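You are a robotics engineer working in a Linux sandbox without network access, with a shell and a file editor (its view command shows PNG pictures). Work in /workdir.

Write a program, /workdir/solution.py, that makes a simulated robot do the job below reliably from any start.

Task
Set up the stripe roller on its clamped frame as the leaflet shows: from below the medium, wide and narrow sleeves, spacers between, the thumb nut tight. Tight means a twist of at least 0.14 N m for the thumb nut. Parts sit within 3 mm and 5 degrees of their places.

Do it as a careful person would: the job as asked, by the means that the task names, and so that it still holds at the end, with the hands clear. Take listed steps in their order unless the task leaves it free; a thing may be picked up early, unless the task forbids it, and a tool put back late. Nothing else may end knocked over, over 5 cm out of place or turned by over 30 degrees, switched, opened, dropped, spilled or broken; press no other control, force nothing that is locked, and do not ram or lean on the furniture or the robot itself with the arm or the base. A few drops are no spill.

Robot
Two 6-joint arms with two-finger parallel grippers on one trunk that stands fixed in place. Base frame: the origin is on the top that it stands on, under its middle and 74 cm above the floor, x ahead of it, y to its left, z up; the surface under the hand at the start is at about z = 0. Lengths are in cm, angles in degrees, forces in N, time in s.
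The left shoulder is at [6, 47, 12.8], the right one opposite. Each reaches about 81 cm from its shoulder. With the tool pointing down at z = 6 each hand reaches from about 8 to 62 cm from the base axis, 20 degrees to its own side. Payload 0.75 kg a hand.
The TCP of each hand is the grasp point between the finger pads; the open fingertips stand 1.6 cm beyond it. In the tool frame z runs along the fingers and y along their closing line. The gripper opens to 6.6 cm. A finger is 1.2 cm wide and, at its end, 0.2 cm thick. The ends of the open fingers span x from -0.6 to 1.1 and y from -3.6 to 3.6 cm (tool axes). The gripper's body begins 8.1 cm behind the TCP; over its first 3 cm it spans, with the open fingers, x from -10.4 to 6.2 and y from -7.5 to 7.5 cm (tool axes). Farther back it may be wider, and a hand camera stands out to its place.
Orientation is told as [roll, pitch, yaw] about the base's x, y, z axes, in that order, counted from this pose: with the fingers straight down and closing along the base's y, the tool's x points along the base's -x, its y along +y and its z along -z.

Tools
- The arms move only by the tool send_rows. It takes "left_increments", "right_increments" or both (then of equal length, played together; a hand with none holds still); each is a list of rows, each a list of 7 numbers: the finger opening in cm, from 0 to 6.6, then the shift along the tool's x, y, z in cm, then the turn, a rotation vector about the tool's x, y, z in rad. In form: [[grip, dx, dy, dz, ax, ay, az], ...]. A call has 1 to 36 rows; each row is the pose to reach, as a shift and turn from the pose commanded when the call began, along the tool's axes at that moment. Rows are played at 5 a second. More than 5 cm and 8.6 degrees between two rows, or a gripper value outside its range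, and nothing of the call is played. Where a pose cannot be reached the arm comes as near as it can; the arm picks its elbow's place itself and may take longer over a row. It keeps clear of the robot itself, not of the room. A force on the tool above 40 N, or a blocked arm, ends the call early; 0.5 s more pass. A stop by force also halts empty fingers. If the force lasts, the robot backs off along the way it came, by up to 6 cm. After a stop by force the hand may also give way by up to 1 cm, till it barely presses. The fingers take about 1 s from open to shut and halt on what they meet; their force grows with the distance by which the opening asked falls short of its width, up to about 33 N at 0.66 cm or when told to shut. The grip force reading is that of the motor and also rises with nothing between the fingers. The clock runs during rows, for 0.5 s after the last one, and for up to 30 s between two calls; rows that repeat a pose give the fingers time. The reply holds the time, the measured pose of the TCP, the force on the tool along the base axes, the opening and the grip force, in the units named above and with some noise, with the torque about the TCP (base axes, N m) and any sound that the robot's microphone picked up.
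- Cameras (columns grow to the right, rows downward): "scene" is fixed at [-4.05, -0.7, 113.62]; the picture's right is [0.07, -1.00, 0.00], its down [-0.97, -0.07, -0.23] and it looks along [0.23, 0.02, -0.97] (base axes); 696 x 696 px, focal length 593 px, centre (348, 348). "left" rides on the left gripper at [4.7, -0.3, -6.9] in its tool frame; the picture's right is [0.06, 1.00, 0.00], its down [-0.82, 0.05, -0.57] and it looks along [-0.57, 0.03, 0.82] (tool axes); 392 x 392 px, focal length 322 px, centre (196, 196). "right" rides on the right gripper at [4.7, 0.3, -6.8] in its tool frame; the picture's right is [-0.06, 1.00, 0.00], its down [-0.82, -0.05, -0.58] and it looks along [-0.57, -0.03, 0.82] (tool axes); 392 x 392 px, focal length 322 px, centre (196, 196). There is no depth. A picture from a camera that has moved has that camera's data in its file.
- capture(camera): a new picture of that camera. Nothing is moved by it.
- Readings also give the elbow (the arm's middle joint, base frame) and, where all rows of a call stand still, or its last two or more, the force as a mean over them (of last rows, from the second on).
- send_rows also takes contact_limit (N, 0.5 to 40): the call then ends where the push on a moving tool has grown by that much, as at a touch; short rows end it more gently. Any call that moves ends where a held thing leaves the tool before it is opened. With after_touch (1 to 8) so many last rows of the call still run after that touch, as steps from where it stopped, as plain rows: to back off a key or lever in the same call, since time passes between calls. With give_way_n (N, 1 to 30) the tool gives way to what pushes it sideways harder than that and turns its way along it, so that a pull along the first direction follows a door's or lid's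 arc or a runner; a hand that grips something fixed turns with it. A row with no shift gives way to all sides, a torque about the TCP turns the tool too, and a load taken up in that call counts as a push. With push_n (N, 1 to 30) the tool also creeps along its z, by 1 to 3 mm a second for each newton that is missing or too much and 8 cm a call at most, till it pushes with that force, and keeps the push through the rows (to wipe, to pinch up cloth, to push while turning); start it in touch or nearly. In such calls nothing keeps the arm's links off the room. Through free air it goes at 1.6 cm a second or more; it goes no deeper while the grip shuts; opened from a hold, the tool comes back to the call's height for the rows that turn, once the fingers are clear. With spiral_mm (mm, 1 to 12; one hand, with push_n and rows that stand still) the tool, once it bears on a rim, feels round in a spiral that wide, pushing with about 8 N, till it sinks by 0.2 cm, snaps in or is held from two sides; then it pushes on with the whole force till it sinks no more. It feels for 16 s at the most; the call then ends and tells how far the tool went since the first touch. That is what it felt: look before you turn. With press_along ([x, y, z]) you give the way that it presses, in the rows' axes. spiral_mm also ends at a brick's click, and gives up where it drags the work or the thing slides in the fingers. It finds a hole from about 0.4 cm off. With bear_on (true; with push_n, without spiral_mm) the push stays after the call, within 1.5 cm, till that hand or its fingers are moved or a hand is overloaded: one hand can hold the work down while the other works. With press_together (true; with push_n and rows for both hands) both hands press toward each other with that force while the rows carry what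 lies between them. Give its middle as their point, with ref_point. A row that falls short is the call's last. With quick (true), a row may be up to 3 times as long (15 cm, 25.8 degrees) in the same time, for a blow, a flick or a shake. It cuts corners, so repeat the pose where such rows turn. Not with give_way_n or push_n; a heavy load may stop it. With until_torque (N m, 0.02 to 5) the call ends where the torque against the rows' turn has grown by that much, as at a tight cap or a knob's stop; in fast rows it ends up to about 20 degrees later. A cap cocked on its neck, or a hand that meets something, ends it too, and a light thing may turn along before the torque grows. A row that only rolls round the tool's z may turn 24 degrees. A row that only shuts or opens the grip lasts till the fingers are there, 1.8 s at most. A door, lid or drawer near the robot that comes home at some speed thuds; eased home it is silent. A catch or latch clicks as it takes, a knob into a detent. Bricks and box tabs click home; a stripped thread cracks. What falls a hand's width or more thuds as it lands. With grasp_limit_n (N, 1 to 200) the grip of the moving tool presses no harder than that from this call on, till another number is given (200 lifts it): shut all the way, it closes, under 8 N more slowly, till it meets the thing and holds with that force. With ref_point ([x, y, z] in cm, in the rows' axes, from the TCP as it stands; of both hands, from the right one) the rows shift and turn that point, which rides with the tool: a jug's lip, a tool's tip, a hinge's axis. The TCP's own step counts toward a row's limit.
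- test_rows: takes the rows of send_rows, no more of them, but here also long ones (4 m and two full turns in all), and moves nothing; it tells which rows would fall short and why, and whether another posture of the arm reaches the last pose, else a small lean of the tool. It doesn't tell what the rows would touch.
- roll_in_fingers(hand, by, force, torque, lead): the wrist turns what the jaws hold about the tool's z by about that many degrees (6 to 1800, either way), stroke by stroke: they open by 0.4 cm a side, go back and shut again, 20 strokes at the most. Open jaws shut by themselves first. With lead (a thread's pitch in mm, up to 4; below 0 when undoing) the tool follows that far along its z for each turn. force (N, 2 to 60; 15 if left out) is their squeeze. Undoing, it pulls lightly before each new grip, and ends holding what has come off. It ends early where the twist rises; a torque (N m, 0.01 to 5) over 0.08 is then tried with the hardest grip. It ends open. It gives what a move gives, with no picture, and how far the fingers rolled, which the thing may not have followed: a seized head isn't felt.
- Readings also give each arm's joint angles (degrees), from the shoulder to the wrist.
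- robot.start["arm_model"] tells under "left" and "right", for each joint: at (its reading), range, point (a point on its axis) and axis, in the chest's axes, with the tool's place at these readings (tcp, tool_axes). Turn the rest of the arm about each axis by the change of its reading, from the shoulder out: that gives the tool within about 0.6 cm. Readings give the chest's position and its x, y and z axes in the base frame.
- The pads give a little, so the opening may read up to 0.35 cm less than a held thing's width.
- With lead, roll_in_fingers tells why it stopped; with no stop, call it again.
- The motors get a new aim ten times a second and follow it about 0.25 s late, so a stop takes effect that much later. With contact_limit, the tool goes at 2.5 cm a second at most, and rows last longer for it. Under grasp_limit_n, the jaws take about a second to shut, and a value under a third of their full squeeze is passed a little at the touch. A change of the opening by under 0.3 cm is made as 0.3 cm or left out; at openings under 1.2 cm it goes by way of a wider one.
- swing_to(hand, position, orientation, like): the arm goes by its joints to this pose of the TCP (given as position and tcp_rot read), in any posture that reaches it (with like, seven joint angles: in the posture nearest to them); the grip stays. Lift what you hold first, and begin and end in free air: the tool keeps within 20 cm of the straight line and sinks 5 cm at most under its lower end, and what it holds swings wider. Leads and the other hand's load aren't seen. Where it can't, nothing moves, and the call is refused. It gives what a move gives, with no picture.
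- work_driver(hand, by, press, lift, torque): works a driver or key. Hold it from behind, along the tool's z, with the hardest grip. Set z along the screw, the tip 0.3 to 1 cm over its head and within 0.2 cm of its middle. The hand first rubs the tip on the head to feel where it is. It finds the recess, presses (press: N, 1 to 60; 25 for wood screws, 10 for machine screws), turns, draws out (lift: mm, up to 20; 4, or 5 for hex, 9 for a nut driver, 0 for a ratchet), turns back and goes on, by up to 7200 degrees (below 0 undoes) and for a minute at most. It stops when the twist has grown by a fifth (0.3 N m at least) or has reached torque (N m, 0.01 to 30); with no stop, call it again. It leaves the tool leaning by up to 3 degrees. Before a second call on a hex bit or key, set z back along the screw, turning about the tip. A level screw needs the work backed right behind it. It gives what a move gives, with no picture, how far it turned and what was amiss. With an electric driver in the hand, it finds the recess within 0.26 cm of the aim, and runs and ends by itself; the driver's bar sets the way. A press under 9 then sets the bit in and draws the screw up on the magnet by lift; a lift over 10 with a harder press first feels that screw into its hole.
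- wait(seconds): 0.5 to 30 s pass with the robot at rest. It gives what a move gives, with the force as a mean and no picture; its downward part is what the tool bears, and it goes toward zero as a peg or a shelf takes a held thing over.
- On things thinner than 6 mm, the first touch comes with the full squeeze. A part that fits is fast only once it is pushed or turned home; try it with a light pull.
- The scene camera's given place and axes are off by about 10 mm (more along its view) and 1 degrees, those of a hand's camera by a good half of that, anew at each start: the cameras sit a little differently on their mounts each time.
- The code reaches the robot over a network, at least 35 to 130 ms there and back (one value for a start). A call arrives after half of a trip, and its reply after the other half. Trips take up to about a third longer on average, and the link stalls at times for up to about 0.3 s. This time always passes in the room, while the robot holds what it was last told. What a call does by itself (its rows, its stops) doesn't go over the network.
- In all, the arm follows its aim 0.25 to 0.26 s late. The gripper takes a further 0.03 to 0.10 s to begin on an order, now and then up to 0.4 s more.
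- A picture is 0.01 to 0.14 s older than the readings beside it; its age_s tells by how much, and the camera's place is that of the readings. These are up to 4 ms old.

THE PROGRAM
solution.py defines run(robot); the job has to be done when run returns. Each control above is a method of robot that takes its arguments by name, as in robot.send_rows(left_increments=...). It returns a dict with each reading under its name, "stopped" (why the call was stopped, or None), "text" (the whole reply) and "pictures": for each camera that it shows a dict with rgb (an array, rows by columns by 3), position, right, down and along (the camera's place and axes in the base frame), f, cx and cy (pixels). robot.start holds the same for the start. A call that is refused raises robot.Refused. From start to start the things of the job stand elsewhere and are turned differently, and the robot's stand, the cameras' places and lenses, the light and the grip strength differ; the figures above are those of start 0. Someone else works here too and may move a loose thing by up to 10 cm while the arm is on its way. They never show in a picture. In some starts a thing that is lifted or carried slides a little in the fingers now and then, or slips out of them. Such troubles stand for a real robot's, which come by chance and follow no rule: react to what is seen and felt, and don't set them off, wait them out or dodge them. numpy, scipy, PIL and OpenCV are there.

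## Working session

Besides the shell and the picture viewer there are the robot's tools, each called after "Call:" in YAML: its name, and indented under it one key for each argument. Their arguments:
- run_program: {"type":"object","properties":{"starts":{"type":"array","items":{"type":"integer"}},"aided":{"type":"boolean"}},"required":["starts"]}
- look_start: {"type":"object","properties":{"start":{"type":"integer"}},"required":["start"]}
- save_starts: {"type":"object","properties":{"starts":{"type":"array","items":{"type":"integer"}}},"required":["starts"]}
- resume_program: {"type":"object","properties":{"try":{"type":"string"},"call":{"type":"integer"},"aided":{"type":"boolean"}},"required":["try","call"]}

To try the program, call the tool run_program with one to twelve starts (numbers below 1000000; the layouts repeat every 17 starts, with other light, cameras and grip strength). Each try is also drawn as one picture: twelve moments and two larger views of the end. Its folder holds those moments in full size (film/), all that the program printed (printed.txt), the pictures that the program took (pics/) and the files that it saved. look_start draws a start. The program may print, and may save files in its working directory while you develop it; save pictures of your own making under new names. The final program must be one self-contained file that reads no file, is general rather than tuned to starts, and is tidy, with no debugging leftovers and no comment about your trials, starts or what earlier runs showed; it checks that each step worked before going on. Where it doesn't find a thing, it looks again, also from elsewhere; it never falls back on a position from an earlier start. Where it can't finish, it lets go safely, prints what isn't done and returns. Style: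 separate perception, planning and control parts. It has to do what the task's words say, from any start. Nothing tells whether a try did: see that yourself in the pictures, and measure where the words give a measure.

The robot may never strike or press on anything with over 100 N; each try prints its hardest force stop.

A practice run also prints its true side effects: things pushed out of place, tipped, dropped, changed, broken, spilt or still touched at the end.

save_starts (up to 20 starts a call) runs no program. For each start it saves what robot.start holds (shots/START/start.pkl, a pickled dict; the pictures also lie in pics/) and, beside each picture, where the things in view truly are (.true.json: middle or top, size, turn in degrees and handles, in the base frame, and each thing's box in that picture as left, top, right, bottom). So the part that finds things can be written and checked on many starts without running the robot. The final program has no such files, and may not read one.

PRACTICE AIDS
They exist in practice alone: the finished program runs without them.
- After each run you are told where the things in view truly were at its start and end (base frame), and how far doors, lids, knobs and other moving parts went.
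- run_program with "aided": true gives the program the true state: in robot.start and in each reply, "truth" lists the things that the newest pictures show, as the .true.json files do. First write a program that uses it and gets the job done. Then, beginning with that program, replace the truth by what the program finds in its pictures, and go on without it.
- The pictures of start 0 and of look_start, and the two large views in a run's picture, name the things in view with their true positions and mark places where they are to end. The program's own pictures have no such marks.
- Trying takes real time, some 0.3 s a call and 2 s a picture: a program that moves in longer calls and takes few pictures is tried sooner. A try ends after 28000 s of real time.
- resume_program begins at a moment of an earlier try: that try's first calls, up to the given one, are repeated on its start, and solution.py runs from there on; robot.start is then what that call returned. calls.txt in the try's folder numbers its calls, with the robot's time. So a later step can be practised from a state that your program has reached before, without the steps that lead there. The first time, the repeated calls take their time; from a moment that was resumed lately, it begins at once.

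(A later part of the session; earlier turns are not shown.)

```bash
cd /workdir/dev; cat src/50_planning.py
```

```text
# ======================================================================== planning: arm and room

class Trouble(Exception):
    """A step did not work out; the job may try it again."""


def gap_to_walls(points):
    return min((points[..., :2] - ROOM[0]).min(), (ROOM[1] - points[..., :2]).min())


class Linkage:
    """One arm's links. Its angles are swing, lift, elbow bend, forearm roll, wrist pitch and spin."""

    def __init__(self, model, chest):
        points = np.array([*model["point"], model["tcp"]]) + chest
        self.shoulder = points[1]
        self.upper, self.fore, self.hand = np.linalg.norm(np.diff(points[[1, 3, 5, 7]], axis=0), axis=1)
        self.inward = -np.sign(self.shoulder[1])

    def bearing(self, point):
        return np.arctan2(point[1] - self.shoulder[1], point[0] - self.shoulder[0])

    def wrist(self, tool):
        """Swing, level distance and rise from the shoulder to the wrist."""
        x, y, rise = tool.p - self.hand * tool.axis - self.shoulder
        return np.array([np.arctan2(y, x), np.hypot(x, y), rise])

    def with_wrist(self, swing, away, rise, axes):
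        return Pose(self.shoulder + away * heading(swing) + rise * UP + self.hand * axes[:, 2], axes)

    def angles(self, tool):
        swing, away, rise = self.wrist(tool)
        a, b = self.upper, self.fore
        bend = np.arccos(np.clip((away ** 2 + rise ** 2 - a * a - b * b) / (2 * a * b), -1, 1))
        lift = np.arctan2(rise, away) + np.arctan2(b * np.sin(bend), a + b * np.cos(bend))
        w = (about_z(swing) @ about_y(np.pi / 2 - lift + bend)).T @ tool.R
        return np.array([swing, lift, bend, np.arctan2(w[1, 2], w[0, 2]),
                         np.arccos(np.clip(w[2, 2], -1, 1)), np.arctan2(w[2, 1], -w[2, 0])])

    def chain(self, angles):
        """Each joint's axis and a point on it, and the tool's pose."""
        swing, lift, bend, roll, pitch, spin = angles
        upper = about_z(swing) @ about_y(np.pi / 2 - lift)
        fore = upper @ about_y(bend) @ about_z(roll)
        tool = fore @ about_y(pitch) @ about_z(spin)
        elbow = self.shoulder + self.upper * upper[:, 2]
        wrist = elbow + self.fore * fore[:, 2]
        return (np.array([UP, -upper[:, 1], upper[:, 1], fore[:, 2], fore[:, 1], tool[:, 2]]),
                np.array([self.shoulder, self.shoulder, elbow, wrist, wrist, wrist]),
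                Pose(wrist + self.hand * tool[:, 2], tool))

    def pose(self, angles):
        return self.chain(angles)[2]

    def ease(self, tool):
        """How far a pose is from the arm's limits, in about cm; below zero it is out of reach."""
        swing, away, rise = self.wrist(tool)
        _, lift, _, roll, pitch, spin = self.angles(tool) / DEG
        elbow_corner = self.shoulder + self.upper * np.cos((lift + 11.3) * DEG) * heading(swing)
        swing *= self.inward / DEG
        degrees = min(swing + 50, 140 - swing, lift - 11, 130 - lift, 150 - abs(roll),
                      pitch - 18, 121 - pitch, 165 - abs(spin))
        return min(self.upper + self.fore - 0.15 - np.hypot(away, rise), away - 12, degrees / 4,
                   gap_to_walls(elbow_corner) - 5.5)


def lattice(corners, step):
    """Points over a parallelogram, its sides included."""
    a, b = corners[1] - corners[0], corners[3] - corners[0]
    u, v = (np.linspace(0, 1, int(np.linalg.norm(side) / step) + 2) for side in (a, b))
    return (corners[0] + u[:, None, None] * a + v[:, None] * b).reshape(-1, 3)


def balls(points, radius=0.0):
    return np.column_stack([points, np.full(len(points), radius)])


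def box_balls(pose, box, step):
    corners = box_corners(*box)
    faces = ([1, 3, 7, 5], [0, 1, 3, 2], [4, 5, 7, 6], [0, 1, 5, 4], [2, 3, 7, 6], [0, 2, 6, 4])
    return balls(pose.place(np.unique(np.vstack([lattice(corners[f], step) for f in faces]).round(2), axis=0)))


def cylinder_balls(pose, radius, low, high):
    rim = [radius * heading(a) for a in np.linspace(0, 2 * np.pi, max(12, int(4 * radius)), endpoint=False)]
    return balls(pose.place(np.vstack([rim + h * UP for h in np.linspace(low, high, int(high - low) + 2)])))


def rod_balls(start, end, radius):
    return balls(np.linspace(start, end, int(2 * np.linalg.norm(end - start) / max(radius, 1)) + 2), radius)


def arm_balls(linkage, tool, width):
    _, (shoulder, _, elbow, wrist, *_), _ = linkage.chain(linkage.angles(tool))
    return np.vstack([box_balls(tool, box, 2.5) for box in (*HAND_BOXES, *finger_boxes(width))]
                     + [rod_balls(shoulder, elbow, 6), rod_balls(elbow, wrist, LINK_RADIUS)])


@lru_cache(maxsize=None)
def finger_boxes(width):
    cuts = (0, 0.8, 1.8, 3, 4.5, 6.5, 9.7)
    pieces = [np.vstack([finger_slice(side, width, back) for back in backs])
              for side in (-1, 1) for backs in zip(cuts, cuts[1:])]
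    return np.array([[np.maximum(piece.min(0), -3.0 - 9 * UP - [0, 9, 0]), piece.max(0)] for piece in pieces])


def gap_to_boxes(points, radii, boxes):
    if not len(points):
        return np.inf
    out = np.maximum(boxes[:, 0] - points[:, None], points[:, None] - boxes[:, 1])
    return (np.linalg.norm(np.maximum(out, 0), axis=2) + np.minimum(out.max(2), 0) - radii[:, None]).min()


def gap_to_segment(things, start, end):
    rest, along = things[:, :3] - start, unit(end - start)
    rest -= np.clip(rest @ along, 0, np.linalg.norm(end - start))[:, None] * along
    return (np.linalg.norm(rest, axis=1) - things[:, 3]).min()


@dataclass
class Room:
    """What is known to stand on the table."""
    frame: Pose = None
    leaflet: Pose = None
    loose: dict = field(default_factory=dict)     # part: pose
    fitted: list = field(default_factory=list)

    def shift(self, by):
        self.frame, self.leaflet = (pose and pose.shifted(by) for pose in (self.frame, self.leaflet))
        self.loose = {part: pose.shifted(by * [1, 1, 0]) for part, pose in self.loose.items()}

    def hulls(self):
        """Corners of the things that hide or mimic loose parts in a picture."""
        hulls = [self.leaflet.place(leaflet_page())] if self.leaflet else []
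        if self.frame:
            hulls += [self.frame.place(box_corners(*box)) for box in (BOARD, POST, HANDLE)]
            hulls += [part_hull(part, self.frame.shifted(part.seat * UP)) for part in self.fitted]
        return hulls

    def obstacles(self):
        """Balls (x, y, z, radius) over the surfaces of all things, by thing."""
        things = {part: cylinder_balls(pose, part.radius, 0, part.height) for part, pose in self.loose.items()}
        things["trunk"] = np.vstack([rod_balls(0 * UP, 70 * UP, 3.0), cylinder_balls(Pose(), *TRUNK_FOOT)])
        if self.leaflet:
            page = leaflet_page()
            back = page + [[LEAFLET_DEPTH, 0, 0], [LEAFLET_DEPTH, 0, 0], [0, 0, 0], [0, 0, 0]]
            things["leaflet"] = balls(self.leaflet.place(np.vstack([lattice(page, 2), lattice(back, 3)])), 1.0)
        if self.frame:
            things["frame"] = np.vstack([box_balls(self.frame, box, 1.2) for box in (BOARD, POST, HANDLE, *WIRES)])
            things["roller"] = np.vstack(
                [rod_balls(self.frame.place(2 * UP), self.frame.place((ROD_TIP - ROD_RADIUS) * UP), ROD_RADIUS)]
                + [cylinder_balls(self.frame, part.radius, part.seat, part.seat + part.height) for part in self.fitted])
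        return things


class Space:
    """How much room one arm has. The fingers and what they hold may touch the thing named `beside`."""

    def __init__(self, linkage, obstacles, width=OPEN, load=None, beside=None):
        foot = Pose(linkage.shoulder * [1, 1, 0])
        obstacles = dict(obstacles, foot=np.vstack([cylinder_balls(foot, *size) for size in FOOT_KEEP_OUT]))
        self.linkage = linkage
        self.balls = np.vstack(list(obstacles.values()))
        self.is_beside = np.concatenate([np.full(len(b), name == beside) for name, b in obstacles.items()])
        self.is_foot = np.concatenate([np.full(len(b), name == "foot") for name, b in obstacles.items()])
        self.fingers = finger_boxes(round(width, 1))
        self.load = load
        self.body = np.array(HAND_BOXES)
        self.corners = np.vstack([box_corners(*box) for box in HAND_BOXES])

    def gap(self, tool):
        """Least gap to anything; that of the hand's body counts less, as its place is less sure."""
        points, radii = tool.local(self.balls[:, :3]), self.balls[:, 3]
        near = np.linalg.norm(points + 9 * UP, axis=1) < 19 + radii
        apart = near & ~self.is_beside
        corners = tool.place(self.corners)
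        gaps = [gap_to_boxes(points[near], radii[near], self.body) - 0.4,
                gap_to_boxes(points[apart], radii[apart], self.fingers),
                corners[:, 2].min() - 0.4, gap_to_walls(corners)]
        if self.load:
            part, grip = self.load
            box = np.array([[[-part.radius, -part.radius, 0], [part.radius, part.radius, part.height]]])
            gaps.append(gap_to_boxes(grip.local(points[apart]), radii[apart], box))
        _, (_, _, elbow, wrist, *_), _ = self.linkage.chain(self.linkage.angles(tool))
        return min(*gaps, gap_to_segment(self.balls[~self.is_foot], elbow, wrist) - LINK_RADIUS)

    def merit(self, tools):
        """How good some poses are, by their room and reach; None if one will not do."""
        ease = min(self.linkage.ease(tool) for tool in tools)
        gap = min(self.gap(tool) for tool in tools) if ease > 0 else -1
        if gap < 0:
            return None
        return -1.5 * max(0, 1.5 - gap) ** 2 - 0.1 * max(0, 3 - gap) - 0.08 * max(0, 3 - ease) ** 2


# ======================================================================== planning: ways and poses

def steps_between(a, b, length, angle):
    return max(1, int(np.ceil(max(np.linalg.norm(b.p - a.p) / length,
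                                  np.linalg.norm(turn_vector(b.R @ a.R.T)) / angle))))


def line(a, b, length=2.0, angle=5 * DEG):
    count = steps_between(a, b, length, angle)
    return [a.towards(b, (k + 1) / count) for k in range(count)]


def arc(linkage, a, b):
    """Poses from a to b that swing round the shoulder."""
    start, end = linkage.wrist(a), linkage.wrist(b)
    first, last = Pose(start, about_z(-start[0]) @ a.R), Pose(end, about_z(-end[0]) @ b.R)

    def at(share):
        own = first.towards(last, share)
        return linkage.with_wrist(*own.p, about_z(own.p[0]) @ own.R)

    count = sum(steps_between(at(s), at(s + 0.25), 2.8, 6 * DEG) for s in np.arange(4) / 4)
    return [at((k + 1) / count) for k in range(count)]


def route(space, start, goal):
    """The best way from start to goal: straight; up, round the shoulder and down; or by a detour."""
    linkage = space.linkage

    def raised(tool, level, pull):
        swing, away, rise = linkage.wrist(tool)
        higher = rise + max(0, level - tool.p[2])
        most = np.sqrt(max((linkage.upper + linkage.fore - 1.5) ** 2 - higher ** 2, 0))
        away = min(away, most) if higher > rise else away
        return [linkage.with_wrist(swing, r, higher, tool.R) for r in (away, max(away - pull, min(away, 20)))]

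    def ways():
        yield line(start, goal)
        for pull, level in product((0, 10, 22), (0, 18, 24, 30, 36)):
            (a, b), (d, c) = raised(start, level, pull), raised(goal, level, pull)
            yield line(start, a) + line(a, b) + arc(linkage, b, c) + line(c, d) + line(d, goal)
        dice = np.random.default_rng(0)
        for count in range(300):
            if lowest < 12 + count / 2:
                return
            a, c = (backed(tool, dice.uniform(0, 8)).shifted(dice.uniform(0, 16) * dice.random() * UP)
                    for tool in (start, goal))
            direct = arc(linkage, a, c)
            b = direct[dice.integers(len(direct))].shifted([*dice.normal(0, 6, 2), dice.uniform(0, 10)])
            yield line(start, a) + arc(linkage, a, b) + arc(linkage, b, c) + line(c, goal)

    if space.gap(goal) < -0.8 or linkage.ease(goal) < -0.8:
        raise Trouble("the arm has no room where it has to go")
    ends = min(space.gap(start), space.gap(goal))
    least_ease = min(0, linkage.ease(start), linkage.ease(goal)) - 0.1
    best, lowest = None, np.inf
    for way in ways():
        cost = 0.15 * len(way)
        for tool in way:
            if cost >= lowest:
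                break
            gap = space.gap(tool)
            blocked = gap < min(ends, 0.3) - 0.3 or linkage.ease(tool) < least_ease
            cost += np.inf if blocked else max(0, 3 - gap) ** 2 + 20 * max(0, 1 - gap) ** 2
        if cost < lowest:
            best, lowest = way, cost
    if best is None:
        raise Trouble("there is no free way for the arm")
    return best


def parked(linkage):
    return linkage.with_wrist(0, 28, 32, tool_axes(0, 20 * DEG))


def grasp(part, place, azimuth, tilt):
    """The tool's pose that pinches an upright part. The nut is taken on the wrist's axis."""
    axes = tool_axes(azimuth, tilt)
    tip = FINGERTIP * UP if part is NUT and tilt < 10 * DEG else FINGERTIP
    return Pose(place + part.grip_height * UP - axes @ tip, axes)


def backed(tool, distance):
    return tool.shifted(-distance * tool.axis)


def aimed(mount, point, azimuth, tilt, distance):
    """The tool's pose that has its camera look at a point from a distance."""
    axes = tool_axes(azimuth, tilt)
    return Pose(point - axes @ mount.place(distance * UP), axes)


def best_of(options, judge):
    """The (merit, choice) of the best among (bonus, option) pairs, or None.

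    The judge gives an option's (merit, choice), where merit is 0 at best, or None if it will not do.
    """
    best = None
    for bonus, option in sorted(options, key=lambda pair: -pair[0]):
        if best and best[0] >= bonus - 0.03:
            break
        verdict = judge(option)
        if verdict and verdict[0] is not None and (not best or verdict[0] + bonus > best[0]):
            best = verdict[0] + bonus, verdict[1]
    return best


def azimuths(linkage, point, most):
    """Directions for the hand at a point, with a bonus for those in line with the arm."""
    return [(-0.35 * aside ** 2, linkage.bearing(point) + aside) for aside in np.arange(-most, most + 1, 10) * DEG]


STANDOFF = 10.0


def plan_pick(linkage, obstacles, part, place, tilt, shunned=()):
    """Merit and azimuth of the best way to take an upright part from the table, or to put it there."""
    space = Space(linkage, obstacles, part.opening, beside=part)

    def judge(azimuth):
        tool = grasp(part, place, azimuth, tilt)
        tools = [backed(tool, d) for d in (0, 2, 5, STANDOFF)] + [tool.shifted(h * UP) for h in (3, 8)]
        return space.merit(tools), azimuth

    return best_of([(bonus - sum(angle_between(heading(azimuth), heading(other)) < 25 * DEG for other in shunned), azimuth)
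                    for bonus, azimuth in azimuths(linkage, place, 160)], judge)


def lowest_release(space, seat, tool_at):
    """The lowest height over its seat down to which the hand can follow a part along the rod."""
    for height in np.arange(seat, ROD_TIP, 0.5)[::-1]:
        tool = tool_at(height)
        if space.linkage.ease(tool) < 0 or min(space.gap(tool), space.gap(backed(tool, 3))) < 0.6:
            return height + 0.5
    return seat


def plan_fitting(linkage, obstacles, part, frame, tilt):
    """Merit and azimuth of the best way to put a part on the rod."""
    space = Space(linkage, obstacles, part.release, beside="roller")

    def judge(azimuth):
        def tool_at(height):
            return grasp(part, frame.place(height * UP), azimuth, tilt)

        merit = space.merit([tool_at(ROD_TIP + (0.5 if part is NUT else 1.5)), tool_at(part.entry)])
        if merit is None or part is NUT and linkage.ease(tool_at(ROD_TIP + 0.5)) < 1.9:
            return None
        fall = lowest_release(space, part.seat, tool_at) - part.seat
        return (merit - 0.2 * fall, azimuth) if fall <= max(0, part.entry - part.seat - 4) else None

    return best_of(azimuths(linkage, frame.p, 60), judge)


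def plan_watch(linkage, mount, obstacles, point, other_azimuth=None, nearest=18, best_tilt=42 * DEG):
    """A pose from which a hand's camera sees a point from the side, if asked across another view."""
    space = Space(linkage, obstacles)
    screens = np.vstack([thing for name, thing in obstacles.items() if name not in ("roller", "other")])
    screens = screens[np.linalg.norm((screens[:, :3] - point)[:, :2], axis=1) > 4]

    def judge(tool):
        merit = space.merit([tool])
        sight = gap_to_segment(screens, point, tool.place(mount.p))
        return None if merit is None else (merit - 0.3 * np.clip(3 - sight, 0, 3) ** 2, tool)

    options = [(bonus - 0.08 * distance - 3 * (tilt - best_tilt) ** 2
                + (0 if other_azimuth is None else 1.5 * abs(np.sin(azimuth - other_azimuth))),
                aimed(mount, point, azimuth, tilt, distance))
               for (bonus, azimuth), tilt, distance
               in product(azimuths(linkage, point, 50), np.array([10, 22, 32, 42, 50]) * DEG,
                          nearest + np.array([0, 3, 7]))]
    best = best_of(options, judge)
    if not best:
        raise Trouble("there is no place to watch the rod from")
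    return best[1]


@dataclass
class Plan:
    """Which hand takes a part and how it stands at both ends; the second is the rod, or a place on the table."""
    side: str
    tilt: float
    pick_azimuth: float
    put_azimuth: float
    place: np.ndarray = None


def leans(sides, tilts, failed):
    """Hands and tilts, with each tilt's bonus and a malus for what plans that failed had."""
    return [(bonus - sum(0.4 + 0.6 * (plan.tilt == tilt * DEG) for plan in failed if plan.side == side),
             (side, tilt * DEG)) for side in sides for tilt, bonus in tilts.items()]


def tilts_for(part):
    """Tilts in degrees with a bonus for the handiest. The wrist turns the nut, and has to be near upright for it."""
    if part is NUT:
        return {tilt: -0.5 * tilt for tilt in range(11)}
    return {tilt: -0.0015 * (tilt - 28) ** 2 for tilt in (-20, -12, 0, 12, 20, 28, 35, 42)}


def best_fitting(arms, room, part, failed):
    """Merit and (side, tilt) of the best way to put a part on the rod, wherever it comes from."""
    others = {name: thing for name, thing in room.obstacles().items() if name is not part}

    def judge(option):
        arm = arms[option[0]]
        put = plan_fitting(arm.linkage, others, part, arm.frame, option[1])
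        return put and (put[0], option)

    return best_of(leans(arms, tilts_for(part), failed), judge)


def plan_part(arms, room, part, failed, choosy):
    """The plan that takes a part straight to the rod; None if there is none or, when choosy, no good one."""
    obstacles = room.obstacles()
    others = {name: thing for name, thing in obstacles.items() if name is not part}

    def judge(option):
        side, tilt = option
        linkage = arms[side].linkage
        put = plan_fitting(linkage, others, part, arms[side].frame, tilt)
        pick = put and plan_pick(linkage, obstacles, part, room.loose[part].p, tilt, [plan.pick_azimuth for plan in failed])
        return pick and (pick[0] + put[0], Plan(side, tilt, pick[1], put[1]))

    best = best_of(leans(arms, tilts_for(part), failed), judge)
    ideal = choosy and part is NUT and best_fitting(arms, room, part, failed)
    return best[1] if best and not (ideal and best[0] < ideal[0] - 1.5) else None


def free_spots(obstacles):
    """Places on the table, with a bonus for the roomy ones."""
    things = np.vstack(list(obstacles.values()))
    spots = [np.array([x, y, 0.0]) for x, y in product(range(10, 46, 4), range(-28, 29, 4))]
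    return [(0.2 * min(10, np.linalg.norm((things[:, :3] - spot)[:, :2], axis=1).min()) - 0.02 * abs(spot[1]), spot)
            for spot in spots]


def plan_setting_down(linkage, obstacles, part, holding):
    """Place and azimuth at which a hand can stand its part on the table; `holding` gives its pose for them."""
    space = Space(linkage, obstacles, part.opening)

    def judge(option):
        tool = holding(*option)
        return space.merit([tool, tool.shifted(5 * UP), backed(tool, 7)]), option

    best = best_of([(roomy + bonus, (spot, azimuth)) for roomy, spot in free_spots(obstacles)
                    for bonus, azimuth in azimuths(linkage, spot, 30)[::3]], judge)
    if not best:
        raise Trouble(f"there is no place to set the {part.name} down")
    return best[1]


def plan_relay(arms, room, part, failed):
    """The plan that sets a part down where it can be taken to the rod from."""
    obstacles = room.obstacles()
    others = {name: thing for name, thing in obstacles.items() if name is not part}
    fitting = best_fitting(arms, room, part, failed)
    if not fitting:
        raise Trouble(f"no hand can put the {part.name} on the rod")
    taker, taker_tilt = fitting[1]
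    spots = free_spots(others)

    def judge(option):
        side, tilt = option
        linkage = arms[side].linkage
        pick = plan_pick(linkage, obstacles, part, room.loose[part].p, tilt, [plan.pick_azimuth for plan in failed])

        def judge_spot(spot):
            take = plan_pick(arms[taker].linkage, others, part, spot, taker_tilt)
            put = take and plan_pick(linkage, others, part, spot, tilt)
            return put and (take[0] + put[0], Plan(side, tilt, pick[1], put[1], spot))

        best = pick and best_of(spots, judge_spot)
        return best and (pick[0] + best[0] - 2, best[1])

    best = best_of(leans(arms, tilts_for(None), failed), judge)
    if not best:
        raise Trouble(f"no hand can take the {part.name} from where it is")
    return best[1]
```

```bash
cd /workdir/dev; cat src/30_vision.py src/40_survey.py
```

```text
# ======================================================================== perception: pictures

# hue, hue tolerance (degrees) and least saturation after white balance
HUES = {"yellow": (57, 17, 0.4), "orange": (25, 9, 0.62), "blue": (220, 20, 0.3),
        "green": (133, 30, 0.25), "red": (2, 9, 0.45), "wood": (33, 8, 0.33)}


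def ramp(x, low, high):
    return np.clip((x - low) / (high - low), 0, 1)


def lookup(image, uv):
    """Bilinear samples of an image at points of any leading shape; zero outside it."""
    flat = uv.reshape(len(uv), -1, 2).astype(np.float32)
    return cv2.remap(image, flat, None, cv2.INTER_LINEAR).reshape(uv.shape[:-1] + image.shape[2:])


def edge_directions(channels):
    """Edge direction as a doubled angle, of length near 1 on a clear edge."""
    gx = cv2.Sobel(channels, cv2.CV_32F, 1, 0) / 8
    gy = cv2.Sobel(channels, cv2.CV_32F, 0, 1) / 8
    xx, xy, yy = (gx * gx).sum(2), (gx * gy).sum(2), (gy * gy).sum(2)
    return np.dstack([xx - yy, 2 * xy]) / (xx + yy + 0.04)[..., None]


def camera_pose(picture):
    left, _, right = np.linalg.svd(np.column_stack([picture[k] for k in ("right", "down", "along")]))
    return Pose(picture["position"], left @ right)


class View:
    """A picture, its camera's pose, and the pixels that something in front makes useless."""

    def __init__(self, picture, pose=None):
        self.rgb = np.asarray(picture["rgb"], np.float32)
        self.pose = pose or camera_pose(picture)
        self.f = picture["f"]
        self.centre = np.array([picture["cx"], picture["cy"]]) - 0.5
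        self.clear = np.zeros(self.rgb.shape[:2], np.float32)
        self.clear[3:-3, 3:-3] = 1
        self._colours = {}

    def project(self, points):
        q = self.pose.local(points)
        return self.f * q[..., :2] / np.maximum(q[..., 2:], 0.5) + self.centre

    def on_level(self, uv, height):
        """Where the rays through pixels meet a level plane."""
        uv = np.asarray(uv, float)
        rays = np.concatenate([(uv - self.centre) / self.f, np.ones_like(uv[..., :1])], -1) @ self.pose.R.T
        return self.pose.p + rays * (height - self.pose.p[2]) / np.minimum(rays[..., 2:], -1e-3)

    def without(self, hulls, margin=2):
        """The same view with the outlines of some convex bodies (corner lists) masked."""
        other = object.__new__(View)
        other.__dict__.update(self.__dict__, clear=self.clear.copy())
        for corners in hulls:
            corners = corners[self.pose.local(corners)[:, 2] > 0.5]
            if len(corners) > 2:
                outline = cv2.convexHull(np.round(self.project(corners)).astype(np.int32))
                cv2.fillConvexPoly(other.clear, outline, 0)
                cv2.polylines(other.clear, [outline], True, 0, 2 * margin + 1)
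        return other

    @cached_property
    def channels(self):
        """Brightness and two colour differences, on a scale with even noise."""
        r, g, b = np.moveaxis(np.sqrt(self.rgb + 8), 2, 0)
        return cv2.GaussianBlur(np.dstack([(r + g + b) / 3, 0.8 * (r - g), 0.8 * b - 0.4 * (r + g)]),
                                (0, 0), 0.7)

    @cached_property
    def edges(self):
        return edge_directions(self.channels)

    @cached_property
    def hsv(self):
        """Hue, saturation and value, with the commonest dull colour as grey of value 1."""
        smooth = cv2.GaussianBlur(self.rgb, (0, 0), 0.9) + 2
        value = smooth.max(2)
        dull = (smooth.min(2) > 0.68 * value) & (value > 50) & (value < 235)
        if dull.sum() < 100:
            dull[:] = True
        cast = np.median(smooth[dull] / smooth[dull].mean(1, keepdims=True), 0)
        return cv2.cvtColor((smooth / cast / np.median(value[dull])).astype(np.float32), cv2.COLOR_RGB2HSV)

    def colour(self, name):
        """How well each pixel suits a colour, from 0 to 1."""
        if name not in self._colours:
            hue, saturation, value = np.moveaxis(self.hsv, 2, 0)
            dull = 1 - ramp(saturation, 0.25, 0.4)
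            if name in HUES:
                middle, tolerance, least = HUES[name]
                off = np.abs((hue - middle + 180) % 360 - 180)
                suits = (1 - ramp(off, tolerance - 3, tolerance + 3)) * ramp(saturation, least - 0.1, least + 0.05)
            elif name == "black":
                suits = (1 - ramp(value, 0.55, 1.0)) * (1 - ramp(saturation, 0.4, 0.55))
            elif name == "white":
                suits = dull * ramp(value, 0.45, 1.3)
            elif name == "print":
                busy = cv2.GaussianBlur(np.linalg.norm(self.edges, axis=2), (0, 0), 4)
                suits = ramp(busy, 0.15, 0.4) * cv2.GaussianBlur(dull * ramp(value, 0.9, 1.3), (0, 0), 3)
            else:
                suits = dull * ramp(value, 0.15, 0.4)
            self._colours[name] = suits.astype(np.float32)
        return self._colours[name]


# ======================================================================== perception: shapes

class Shape:
    """Turned bodies on one axis, boxes, and loose straight edges, in their own frame."""

    def __init__(self, bodies=(), boxes=(), lines=(), patches=()):
        self.bodies = bodies      # (section, colour or None)
        self.boxes = boxes        # only hide things
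        self.lines = lines        # (start, end)
        self.patches = patches    # (points, colour)

    def hides(self, eye, points):
        """Which points the shape hides from the eye."""
        ray = points - eye
        ray = np.where(np.abs(ray) < 1e-9, 1e-9, ray)
        reach = 1 - 0.06 / np.linalg.norm(ray, axis=1)
        hidden = np.zeros(len(points), bool)
        for low, high in self.boxes:
            t = (np.array([low, high])[:, None] - eye) / ray
            enter, leave = t.min(0).max(1), t.max(0).min(1)
            hidden |= (enter < np.minimum(leave, reach - 0.01)) & (leave > 0)
        if not self.bodies:
            return hidden
        faces = np.vstack([np.hstack([s, np.roll(s, -1, 0)]) for s, _ in self.bodies])
        flat = np.abs(faces[:, 1] - faces[:, 3]) < 1e-6
        a, b, c, rise = (ray[:, :2] ** 2).sum(1), ray[:, :2] @ eye[:2], eye[:2] @ eye[:2], ray[:, 2]
        r0, h0, r1, _ = faces[flat].T[..., None]
        t = (h0 - eye[2]) / rise
        r = np.sqrt(np.maximum(a * t * t + 2 * b * t + c, 0))
        hidden |= ((t > 0) & (t < reach) & ((r - r0) * (r - r1) < 0)).any(0)
        r0, h0, r1, h1 = faces[~flat].T[..., None]
        slope = (r1 - r0) / (h1 - h0)
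        at_eye = r0 + slope * (eye[2] - h0)
        a, b, c = a - (slope * rise) ** 2 + 1e-9, b - at_eye * slope * rise, c - at_eye ** 2
        root = np.sqrt(np.maximum(b * b - a * c, 0))
        for t in ((-b - root) / a, (-b + root) / a):
            h = eye[2] + t * rise
            hidden |= ((root > 0) & (t > 0) & (t < reach) & ((h - h0) * (h - h1) < 0)).any(0)
        return hidden

    def outline(self, eye, f):
        """Visible edge points about 3 px apart: rows of place, direction and weight."""
        rows = []

        def add_line(start, end):
            seen = f * angle_between(start - eye, end - eye)
            count = int(np.clip(seen / 3, 1, 80))
            share = (np.arange(count)[:, None] + 0.5) / count
            rows.append(np.hstack([start + share * (end - start), np.tile([*unit(end - start), 1], (count, 1))]))

        for start, end in self.lines:
            add_line(np.array(start, float), np.array(end, float))
        facing, away = np.arctan2(eye[1], eye[0]), np.hypot(eye[0], eye[1])
        for section, _ in self.bodies:
            step = np.roll(section, -1, 0) - section
            normal = unit(np.column_stack([step[:, 1], -step[:, 0]]))
            for i, (r, h) in enumerate(section):
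                if r <= 0:
                    continue
                count = int(np.clip(2 * r * f / np.hypot(away, eye[2] - h), 12, 120))
                angle = np.arange(count) * 2 * np.pi / count
                to_eye = np.column_stack([away * np.cos(angle) - r, np.full(count, eye[2] - h)])
                before, after = to_eye @ normal[i - 1] > 0, to_eye @ normal[i] > 0
                at_wall = min(abs(normal[i - 1, 1]), abs(normal[i, 1])) < 0.1
                weight = np.where(before != after, 1.0, 0.4 * (before & at_wall))
                cos, sin, zero = np.cos(angle + facing), np.sin(angle + facing), np.zeros(count)
                rows.append(np.column_stack([r * cos, r * sin, zero + h, -sin, cos, zero, weight])[weight > 0])
                if normal[i, 0] > 0.99 and away > r:
                    for side in (-1, 1):
                        foot = r * heading(facing + side * np.arccos(r / away)) + h * UP
                        add_line(foot, foot + step[i, 1] * UP)
        rows = np.vstack(rows)
        return rows[~self.hides(eye, rows[:, :3])]

    def surface(self, eye):
        """Visible points on the faces, by colour."""
        found = list(self.patches)
        around = np.array([heading(a) for a in np.arange(16) * np.pi / 8])
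        for section, colour in self.bodies:
            spots = [a + (b - a) * (k + 0.5) / n for a, b in zip(section, np.roll(section, -1, 0))
                     for n in [int(np.linalg.norm(b - a) / 1.5 + 0.85)] for k in range(n)]
            if colour:
                found.append((np.vstack([r * around + h * UP for r, h in spots if r > 0]), colour))
        return [(points[~self.hides(eye, points)], colour) for points, colour in found]


def loop(corners):
    return list(zip(corners, np.roll(corners, -1, 0)))


def top_of(box):
    return box_corners(*box)[[1, 3, 7, 5]]


def spread(corners, count=5):
    """Points inside a parallelogram."""
    shares = (np.arange(count) + 0.5) / count
    return np.array([corners[0] + u * (corners[1] - corners[0]) + v * (corners[3] - corners[0])
                     for u, v in product(shares, shares)])


def part_shape(part):
    return Shape([(part.section, part.colour)])


def roller_shape(fitted):
    """The frame with the parts that are on its rod."""
    bodies = [(ROD_SECTION, None), (WASHER_SECTION, None)]
    bodies += [(part.section + [0, part.seat], part.colour) for part in fitted]
    handle = np.array([[0, y, HANDLE[1][2] + 0.02] for y in (-10.5, -11.5, -12.5, -13.5, -19.0, -20.0)])
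    return Shape(bodies, (POST, HANDLE), loop(top_of(BOARD)) + loop(top_of(POST)),
                 [(spread(top_of(BOARD)), "wood"), (spread(top_of(POST), 3), "wood"), (handle, "red")])


def stack_shape(fitted):
    """The parts on the rod without it: until the upper cap is on they may lean a little."""
    return Shape([(part.section + [0, part.seat], part.colour) for part in fitted])


def leaflet_page():
    (back, high), half = LEAFLET_RIDGE, LEAFLET_HALF_WIDTH
    return np.array([[0, -half, 0], [0, half, 0], [back, half, high], [back, -half, high]], float)


def fingers_shape(width):
    """The edges of both fingers that their own camera sees."""
    lines = []
    for side in (-1, 1):
        tip, near, far = (finger_slice(side, width, back) for back in (0, 2.3, 5.5))
        lines += [(tip[0], tip[1]), (tip[1], far[1]), (tip[3], near[3]), (tip[0], near[0])]
    return Shape(lines=lines)


def finger_hulls(tool, width):
    return [tool.place(np.vstack([finger_slice(side, width, back) for back in (0, 2, 4.5, 6, 7.5)]))
            for side in (-1, 1)]


# ======================================================================== perception: fitting

@dataclass
class Guess:
    """Where a shape may be: spreads of shift and turn along its own axes, about a pivot."""
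    pose: Pose
    shift: tuple
    tilt: float
    spin: float = 0.0
    pivot: tuple = (0, 0, 0)

    @property
    def spreads(self):
        return np.maximum([*np.broadcast_to(self.shift, 3), self.tilt, self.tilt, self.spin], 1e-5)

    def moved(self, x):
        rotation, pivot = turn(x[3:]), np.array(self.pivot, float)
        return self.pose @ Pose(x[:3] + pivot - rotation @ pivot, rotation)


@dataclass
class Fit:
    pose: Pose
    covariance: np.ndarray   # of the pivot's shift and of the turn, in base axes
    pivot: np.ndarray
    support: float           # share of the visible outline that lies on an edge
    colour: float            # how well the faces have their colour
    seen: float              # share of the outline that is in view
    score: float

    def covariance_at(self, point):
        """Covariance of the shift at another point of the shape, and of the turn."""
        carry = np.eye(6)
        carry[:3, 3:] = np.cross(point - self.pivot, np.eye(3))
        return carry @ self.covariance @ carry.T


def traced(view, shape, pose, pivot, screens):
    """The outline in the picture: own points, weights, pixels, normals, and how a move shifts them."""
    rows = shape.outline(pose.local(view.pose.p), view.f)
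    points = pose.place(rows[:, :3])
    keep = view.pose.local(points)[:, 2] > 1
    for other, where in screens:
        keep &= ~other.hides(where.local(view.pose.p), where.local(points))
    rows, points = rows[keep], points[keep]
    uv = view.project(points)
    along = unit(view.project(points + 0.01 * rows[:, 3:6] @ pose.R.T) - uv)
    normal = np.column_stack([-along[:, 1], along[:, 0]])
    depth = view.pose.local(points)[:, 2:]
    pull = np.hstack([normal * view.f, -((uv - view.centre) * normal).sum(1, keepdims=True)]) / depth
    pull = pull @ view.pose.R.T @ pose.R
    return rows[:, :3], rows[:, 6], uv, normal, np.hstack([pull, np.cross(rows[:, :3] - pivot, pull)])


def nearest_edges(view, uv, normal, span):
    """Offset along each normal to the most fitting edge, and that edge's strength."""
    offsets = np.arange(-span - 1, span + 1.25, 0.5)
    across = np.column_stack([normal[:, 1], -normal[:, 0]])
    centres = uv[:, None] + offsets[:, None] * normal[:, None]
    limit = np.array(view.clear.shape[::-1]) - 1
    values = sum(lookup(view.channels, np.clip(centres + k * across[:, None], 0, limit)) for k in (-1, 0, 1)) / 3
    slope = np.linalg.norm(values[:, 2:] - values[:, :-2], axis=2)
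    before, here, after, offsets = slope[:, :-2], slope[:, 1:-1], slope[:, 2:], offsets[2:-2]
    peaks = here * (here >= before) * (here > after)
    best = np.arange(len(uv)), (np.sqrt(peaks) * np.exp(-0.5 * (offsets / span) ** 2)).argmax(1)
    bend = np.minimum(before[best] - 2 * here[best] + after[best], -1e-6)
    return offsets[best[1]] + 0.5 * np.clip(0.5 * (before[best] - after[best]) / bend, -1, 1), peaks[best]


def candidates(view, shape, guess, screens, count, budget):
    """Best moves from a grid over the guess's spread, and the grid's step in pixels."""
    points, weight, uv, normal, jacobian = traced(view, shape, guess.pose, guess.pivot, screens)
    near = np.flatnonzero((np.abs(uv - view.centre) < view.centre + 30).all(1))
    if len(near) < 8:
        return [], 0
    near = near[np.linspace(0, len(near) - 1, min(len(near), 150)).astype(int)]
    points, weight, normal = points[near], weight[near], normal[near]
    scaled = jacobian[near] * guess.spreads
    power, modes = np.linalg.eigh(scaled.T @ scaled / len(near))
    sizes, step = np.sqrt(np.maximum(power, 1e-9)), 1.5
    while np.prod(2 * np.floor(2.6 * sizes / step) + 1) > budget:
        step *= 1.1
    axes = [np.arange(-n, n + 1) * step / size for size in sizes for n in [int(2.6 * size / step)]]
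    grid = np.stack(np.meshgrid(*axes), -1).reshape(-1, 6)
    grid = grid[(grid ** 2).sum(1) < 9]
    moves = grid @ modes.T * guess.spreads
    edges = cv2.GaussianBlur(view.edges * view.clear[..., None], (0, 0), 0.6 * step)
    wanted = np.column_stack([normal[:, 0] ** 2 - normal[:, 1] ** 2, 2 * normal[:, 0] * normal[:, 1]])
    wanted *= weight[:, None] / weight.sum() * max(1.0, 0.5 * step)
    faces = [face for face in shape.surface(guess.pose.local(view.pose.p)) if len(face[0])]
    to_camera, pivot = view.pose.inverse() @ guess.pose, np.array(guess.pivot, float)
    scores = -0.004 * (grid ** 2).sum(1)
    for start in range(0, len(grid), 4000):
        chunk = slice(start, start + 4000)
        spins = (to_camera.R @ turn(moves[chunk, 3:])).astype(np.float32)
        origins = to_camera.place(moves[chunk, :3] + pivot).astype(np.float32)

        def pixels(own):
            q = (own - pivot).astype(np.float32) @ spins.transpose(0, 2, 1) + origins[:, None]
            return q[..., :2] / np.maximum(q[..., 2:], 0.5) * np.float32(view.f) + view.centre.astype(np.float32)

        scores[chunk] += lookup(edges, pixels(points)).reshape(len(spins), -1) @ wanted.ravel()
        for own, colour in faces:
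            suits = lookup(view.colour(colour) * view.clear, pixels(own[::len(own) // 30 + 1]))
            scores[chunk] += 0.4 * suits.mean(1) / len(faces)
    best = []
    for _ in range(count):
        k = scores.argmax()
        if np.isfinite(scores[k]):
            best.append(moves[k])
            scores[np.linalg.norm((grid - grid[k]) * sizes, axis=1) < 1.8 * step] = -np.inf
    return best, step


def refine(view, shape, guess, x, span, screens):
    """Pull the outline onto the picture's edges, starting from move x."""
    prior = np.diag(guess.spreads ** -2.0)
    spans = [s for s in (12, 9, 7, 5, 4, 3, 2.5) if s <= span] + [2, 2, 1.5, 1.5]
    for span in spans:
        pose = guess.moved(x)
        _, weight, uv, normal, jacobian = traced(view, shape, pose, guess.pivot, screens)
        clear = lookup(view.clear, uv) > 0.99 if len(uv) else np.zeros(0, bool)
        if clear.sum() < 8:
            return None
        seen = weight[clear].sum() / weight.sum()
        weight, jacobian = weight[clear], jacobian[clear]
        offset, strength = nearest_edges(view, uv[clear], normal[clear], span)
        sure = ramp(strength, 0.06, 0.25)
        trust = weight * sure * min(1.0, 60 / weight.sum()) / 0.35 ** 2
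        change = np.zeros(6)
        for _ in range(5):
            miss = offset - jacobian @ change
            robust = trust / (1 + (miss / (0.28 * span)) ** 2)
            information = jacobian.T @ (jacobian * robust[:, None]) + prior
            change += np.linalg.solve(information, jacobian.T @ (robust * miss) - prior @ (x + change))
        x = x + change
    pose = guess.moved(x)
    support = float(weight @ (sure * np.exp(-(miss / 1.0) ** 2)) / weight.sum())
    suits = []
    for own, colour in shape.surface(pose.local(view.pose.p)):
        uv = view.project(pose.place(own))
        if len(uv):
            suits += list(lookup(view.colour(colour), uv)[lookup(view.clear, uv) > 0.99])
    colour = float(np.mean(suits)) if suits else 0.5
    to_base = np.kron(np.eye(2), pose.R)
    score = (support + 0.4 * colour) * min(1.0, seen / 0.5) ** 0.25 - 0.004 * x @ prior @ x
    return Fit(pose, to_base @ np.linalg.inv(information) @ to_base.T, pose.place(guess.pivot),
               support, colour, seen, score)


def fit_shape(view, shape, guess, screens=(), count=4, budget=40000):
    """The best fit of a shape near a guess, or None. Screens are (shape, pose) in front of it."""
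    moves, step = candidates(view, shape, guess, screens, count, budget)
    fits = [refine(view, shape, guess, x, 1.5 * step + 1, screens) for x in moves]
    return max(filter(None, fits), key=lambda fit: fit.score, default=None)


# ======================================================================== perception: the table

TABLE = ((-10.0, -56.0), (68.0, 56.0))


class TableMap:
    """A view redrawn from straight above, on level planes over the table."""

    def __init__(self, view, step):
        self.view, self.step = view, step
        x, y = (np.arange(low, high, step) for low, high in zip(*TABLE))
        self.points = np.dstack([*np.meshgrid(x, y, indexing="ij"), np.zeros((len(x), len(y)))])
        self._pixels = {}

    def level(self, image, height):
        if height not in self._pixels:
            self._pixels[height] = self.view.project(self.points + height * UP)
        return lookup(image, self._pixels[height])

    def offsets(self, reach):
        steps = np.arange(-int(reach / self.step), int(reach / self.step) + 1) * self.step
        return np.dstack([*np.meshgrid(steps, steps, indexing="ij"), np.zeros((len(steps),) * 2)])

    def share(self, colour, height, region):
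        """How much of a region round each place has the colour."""
        suits = self.level(self.view.colour(colour) * self.view.clear, height)
        return cv2.filter2D(suits, -1, np.float32(region / region.sum()))

    def circle(self, radius, height):
        """How much of a circle round each place lies on edges."""
        edges = edge_directions(self.level(self.view.channels, height))
        edges *= self.level(self.view.clear, height)[..., None]
        x, y, _ = np.moveaxis(self.offsets(radius + 0.5), 2, 0)
        band, angle = np.exp(-((np.hypot(x, y) - radius) / self.step) ** 2), 2 * np.arctan2(x, y)
        return sum(cv2.filter2D(edges[..., k], -1, np.float32(band * wave(angle) / band.sum()))
                   for k, wave in enumerate((np.cos, np.sin)))

    def peaks(self, score, count, apart):
        places = []
        for _ in range(count):
            places.append(self.points.reshape(-1, 3)[score.argmax()])
            score = np.where(np.linalg.norm(self.points - places[-1], axis=2) < apart, -9, score)
        return places


def likely_places(table, part, count):
    """Places on the table where the upper faces of an upright part may show."""
    distance = np.linalg.norm(table.offsets(part.radius + 1), axis=2)
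    rims, faces = [], []
    for (outer, height), (inner, other) in zip(part.section, np.roll(part.section, -1, 0)):
        if abs(height - other) < 1e-6 and outer > inner:
            rims += [table.circle(r, height) for r in (outer + 0.1, inner - 0.1) if r > 0.5]
            faces.append(table.share(part.colour, height, (distance <= outer) & (distance >= inner)))
    score = np.mean(rims, 0) + np.mean(faces, 0) * (0.3 if part.colour == "grey" else 0.7)
    if part.colour == "black":
        score -= 0.7 * table.share("black", 0.0, abs(distance - part.radius - 0.8) < 0.2)
    return table.peaks(score, count, 2.5)


def cylinder_hull(pose, radius, low, high):
    rim = radius * np.array([heading(a) for a in np.arange(12) * np.pi / 6])
    return pose.place(np.vstack([rim + low * UP, rim + high * UP]))


def part_hull(part, pose):
    return cylinder_hull(pose, part.radius, 0, part.height)


def is_good(fit, part):
    """Whether a fit shows the part. The grey cap has the table's colour and only faint edges."""
    least_support, least_colour = {"grey": (0.4, 0.6), "white": (0.55, 0.15), "black": (0.5, 0.45)}.get(
        part.colour, (0.4, 0.4))
    return bool(fit) and fit.support > least_support and fit.colour > least_colour


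def is_clear(fit):
    """Whether a fit from close by, where sheen and shade change the colours, shows its shape."""
    return bool(fit) and fit.support > (0.45 if fit.colour > 0.1 else 0.7)


def fit_standing(view, part, place, spread=0.4):
    fit = fit_shape(view, part_shape(part), Guess(Pose(place), (spread, spread, 0.2), 1 * DEG), count=2, budget=1500)
    return fit if is_good(fit, part) else None


def find_parts(view, parts):
    """Fits of those of the parts that stand upright in the view."""
    found = {}
    for colour in ("yellow", "orange", "blue", "green", "white", "black", "grey"):
        alike = [part for part in parts if part.colour == colour]
        if not alike:
            continue
        table = TableMap(view, 0.2)
        places = likely_places(table, alike[0], 4)
        tops = [place + alike[0].height * UP for place in places]
        fits = [[fit_standing(view, part, view.on_level(view.project(top), part.height) * [1, 1, 0]) for top in tops]
                for part in alike]
        scores = [[fit.score if fit else 0 for fit in row] for row in fits]
        for i, k in zip(*linear_sum_assignment(scores, maximize=True)):
            if fits[i][k]:
                found[alike[i]] = fits[i][k]
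                view = view.without([part_hull(alike[i], fits[i][k].pose)], 1)
    return found


def find_frame(view):
    table, best = TableMap(view, 0.5), (-1, None)
    offsets = table.offsets(26)
    for yaw in np.arange(0, 360, 6) * DEG:
        own = offsets @ about_z(yaw)

        def over(box, rim=0.0):
            return ((own[..., :2] > np.array(box[0][:2]) - rim) & (own[..., :2] < np.array(box[1][:2]) + rim)).all(2)

        score = (table.share("wood", BOARD[1][2], over(BOARD)) + 0.7 * table.share("red", HANDLE[1][2] - 1, over(HANDLE))
                 - table.share("wood", BOARD[1][2], over(BOARD, 2.5) & ~over(BOARD, 0.5)))
        best = max(best, (score.max(), Pose(table.peaks(score, 1, 0)[0], about_z(yaw))), key=lambda pair: pair[0])
    guess = Guess(best[1], (0.8, 1.0, 0.2), 0.5 * DEG, 3 * DEG, (0, -9, 0))
    fit = fit_shape(view, roller_shape([]), guess)
    return fit if fit and fit.support > 0.4 and fit.colour > 0.4 else None


def find_leaflet(view):
    """Pose of the leaflet, whose page faces the robot, or None."""
    page, best = leaflet_page(), (0.2, None)
    inside = spread(page, 7)
    outside = np.array([a + (b - a) * s for a, b in loop(page + 2 * unit(page - page.mean(0)) * [1.6, 1, 1.6])
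                        for s in np.arange(8) / 8])
    places = TableMap(view, 1.5).points.reshape(-1, 1, 3)
    printed = view.colour("print") * view.clear
    for yaw in np.arange(-40, 41, 5) * DEG:
        def share(points):
            uv = view.project(places + points @ about_z(yaw).T)
            return lookup(printed, uv).sum(1) / np.maximum(lookup(view.clear, uv).sum(1), 0.7 * len(points))

        score = share(inside) - share(outside)
        best = max(best, (score.max(), Pose(places[score.argmax(), 0], about_z(yaw))), key=lambda pair: pair[0])
    shape = Shape(lines=loop(page), patches=[(inside, "print")])
    fit = best[1] and fit_shape(view, shape, Guess(best[1], (1.2, 1.2, 0.3), 0.7 * DEG, 3 * DEG))
    return fit.pose if fit else None
```

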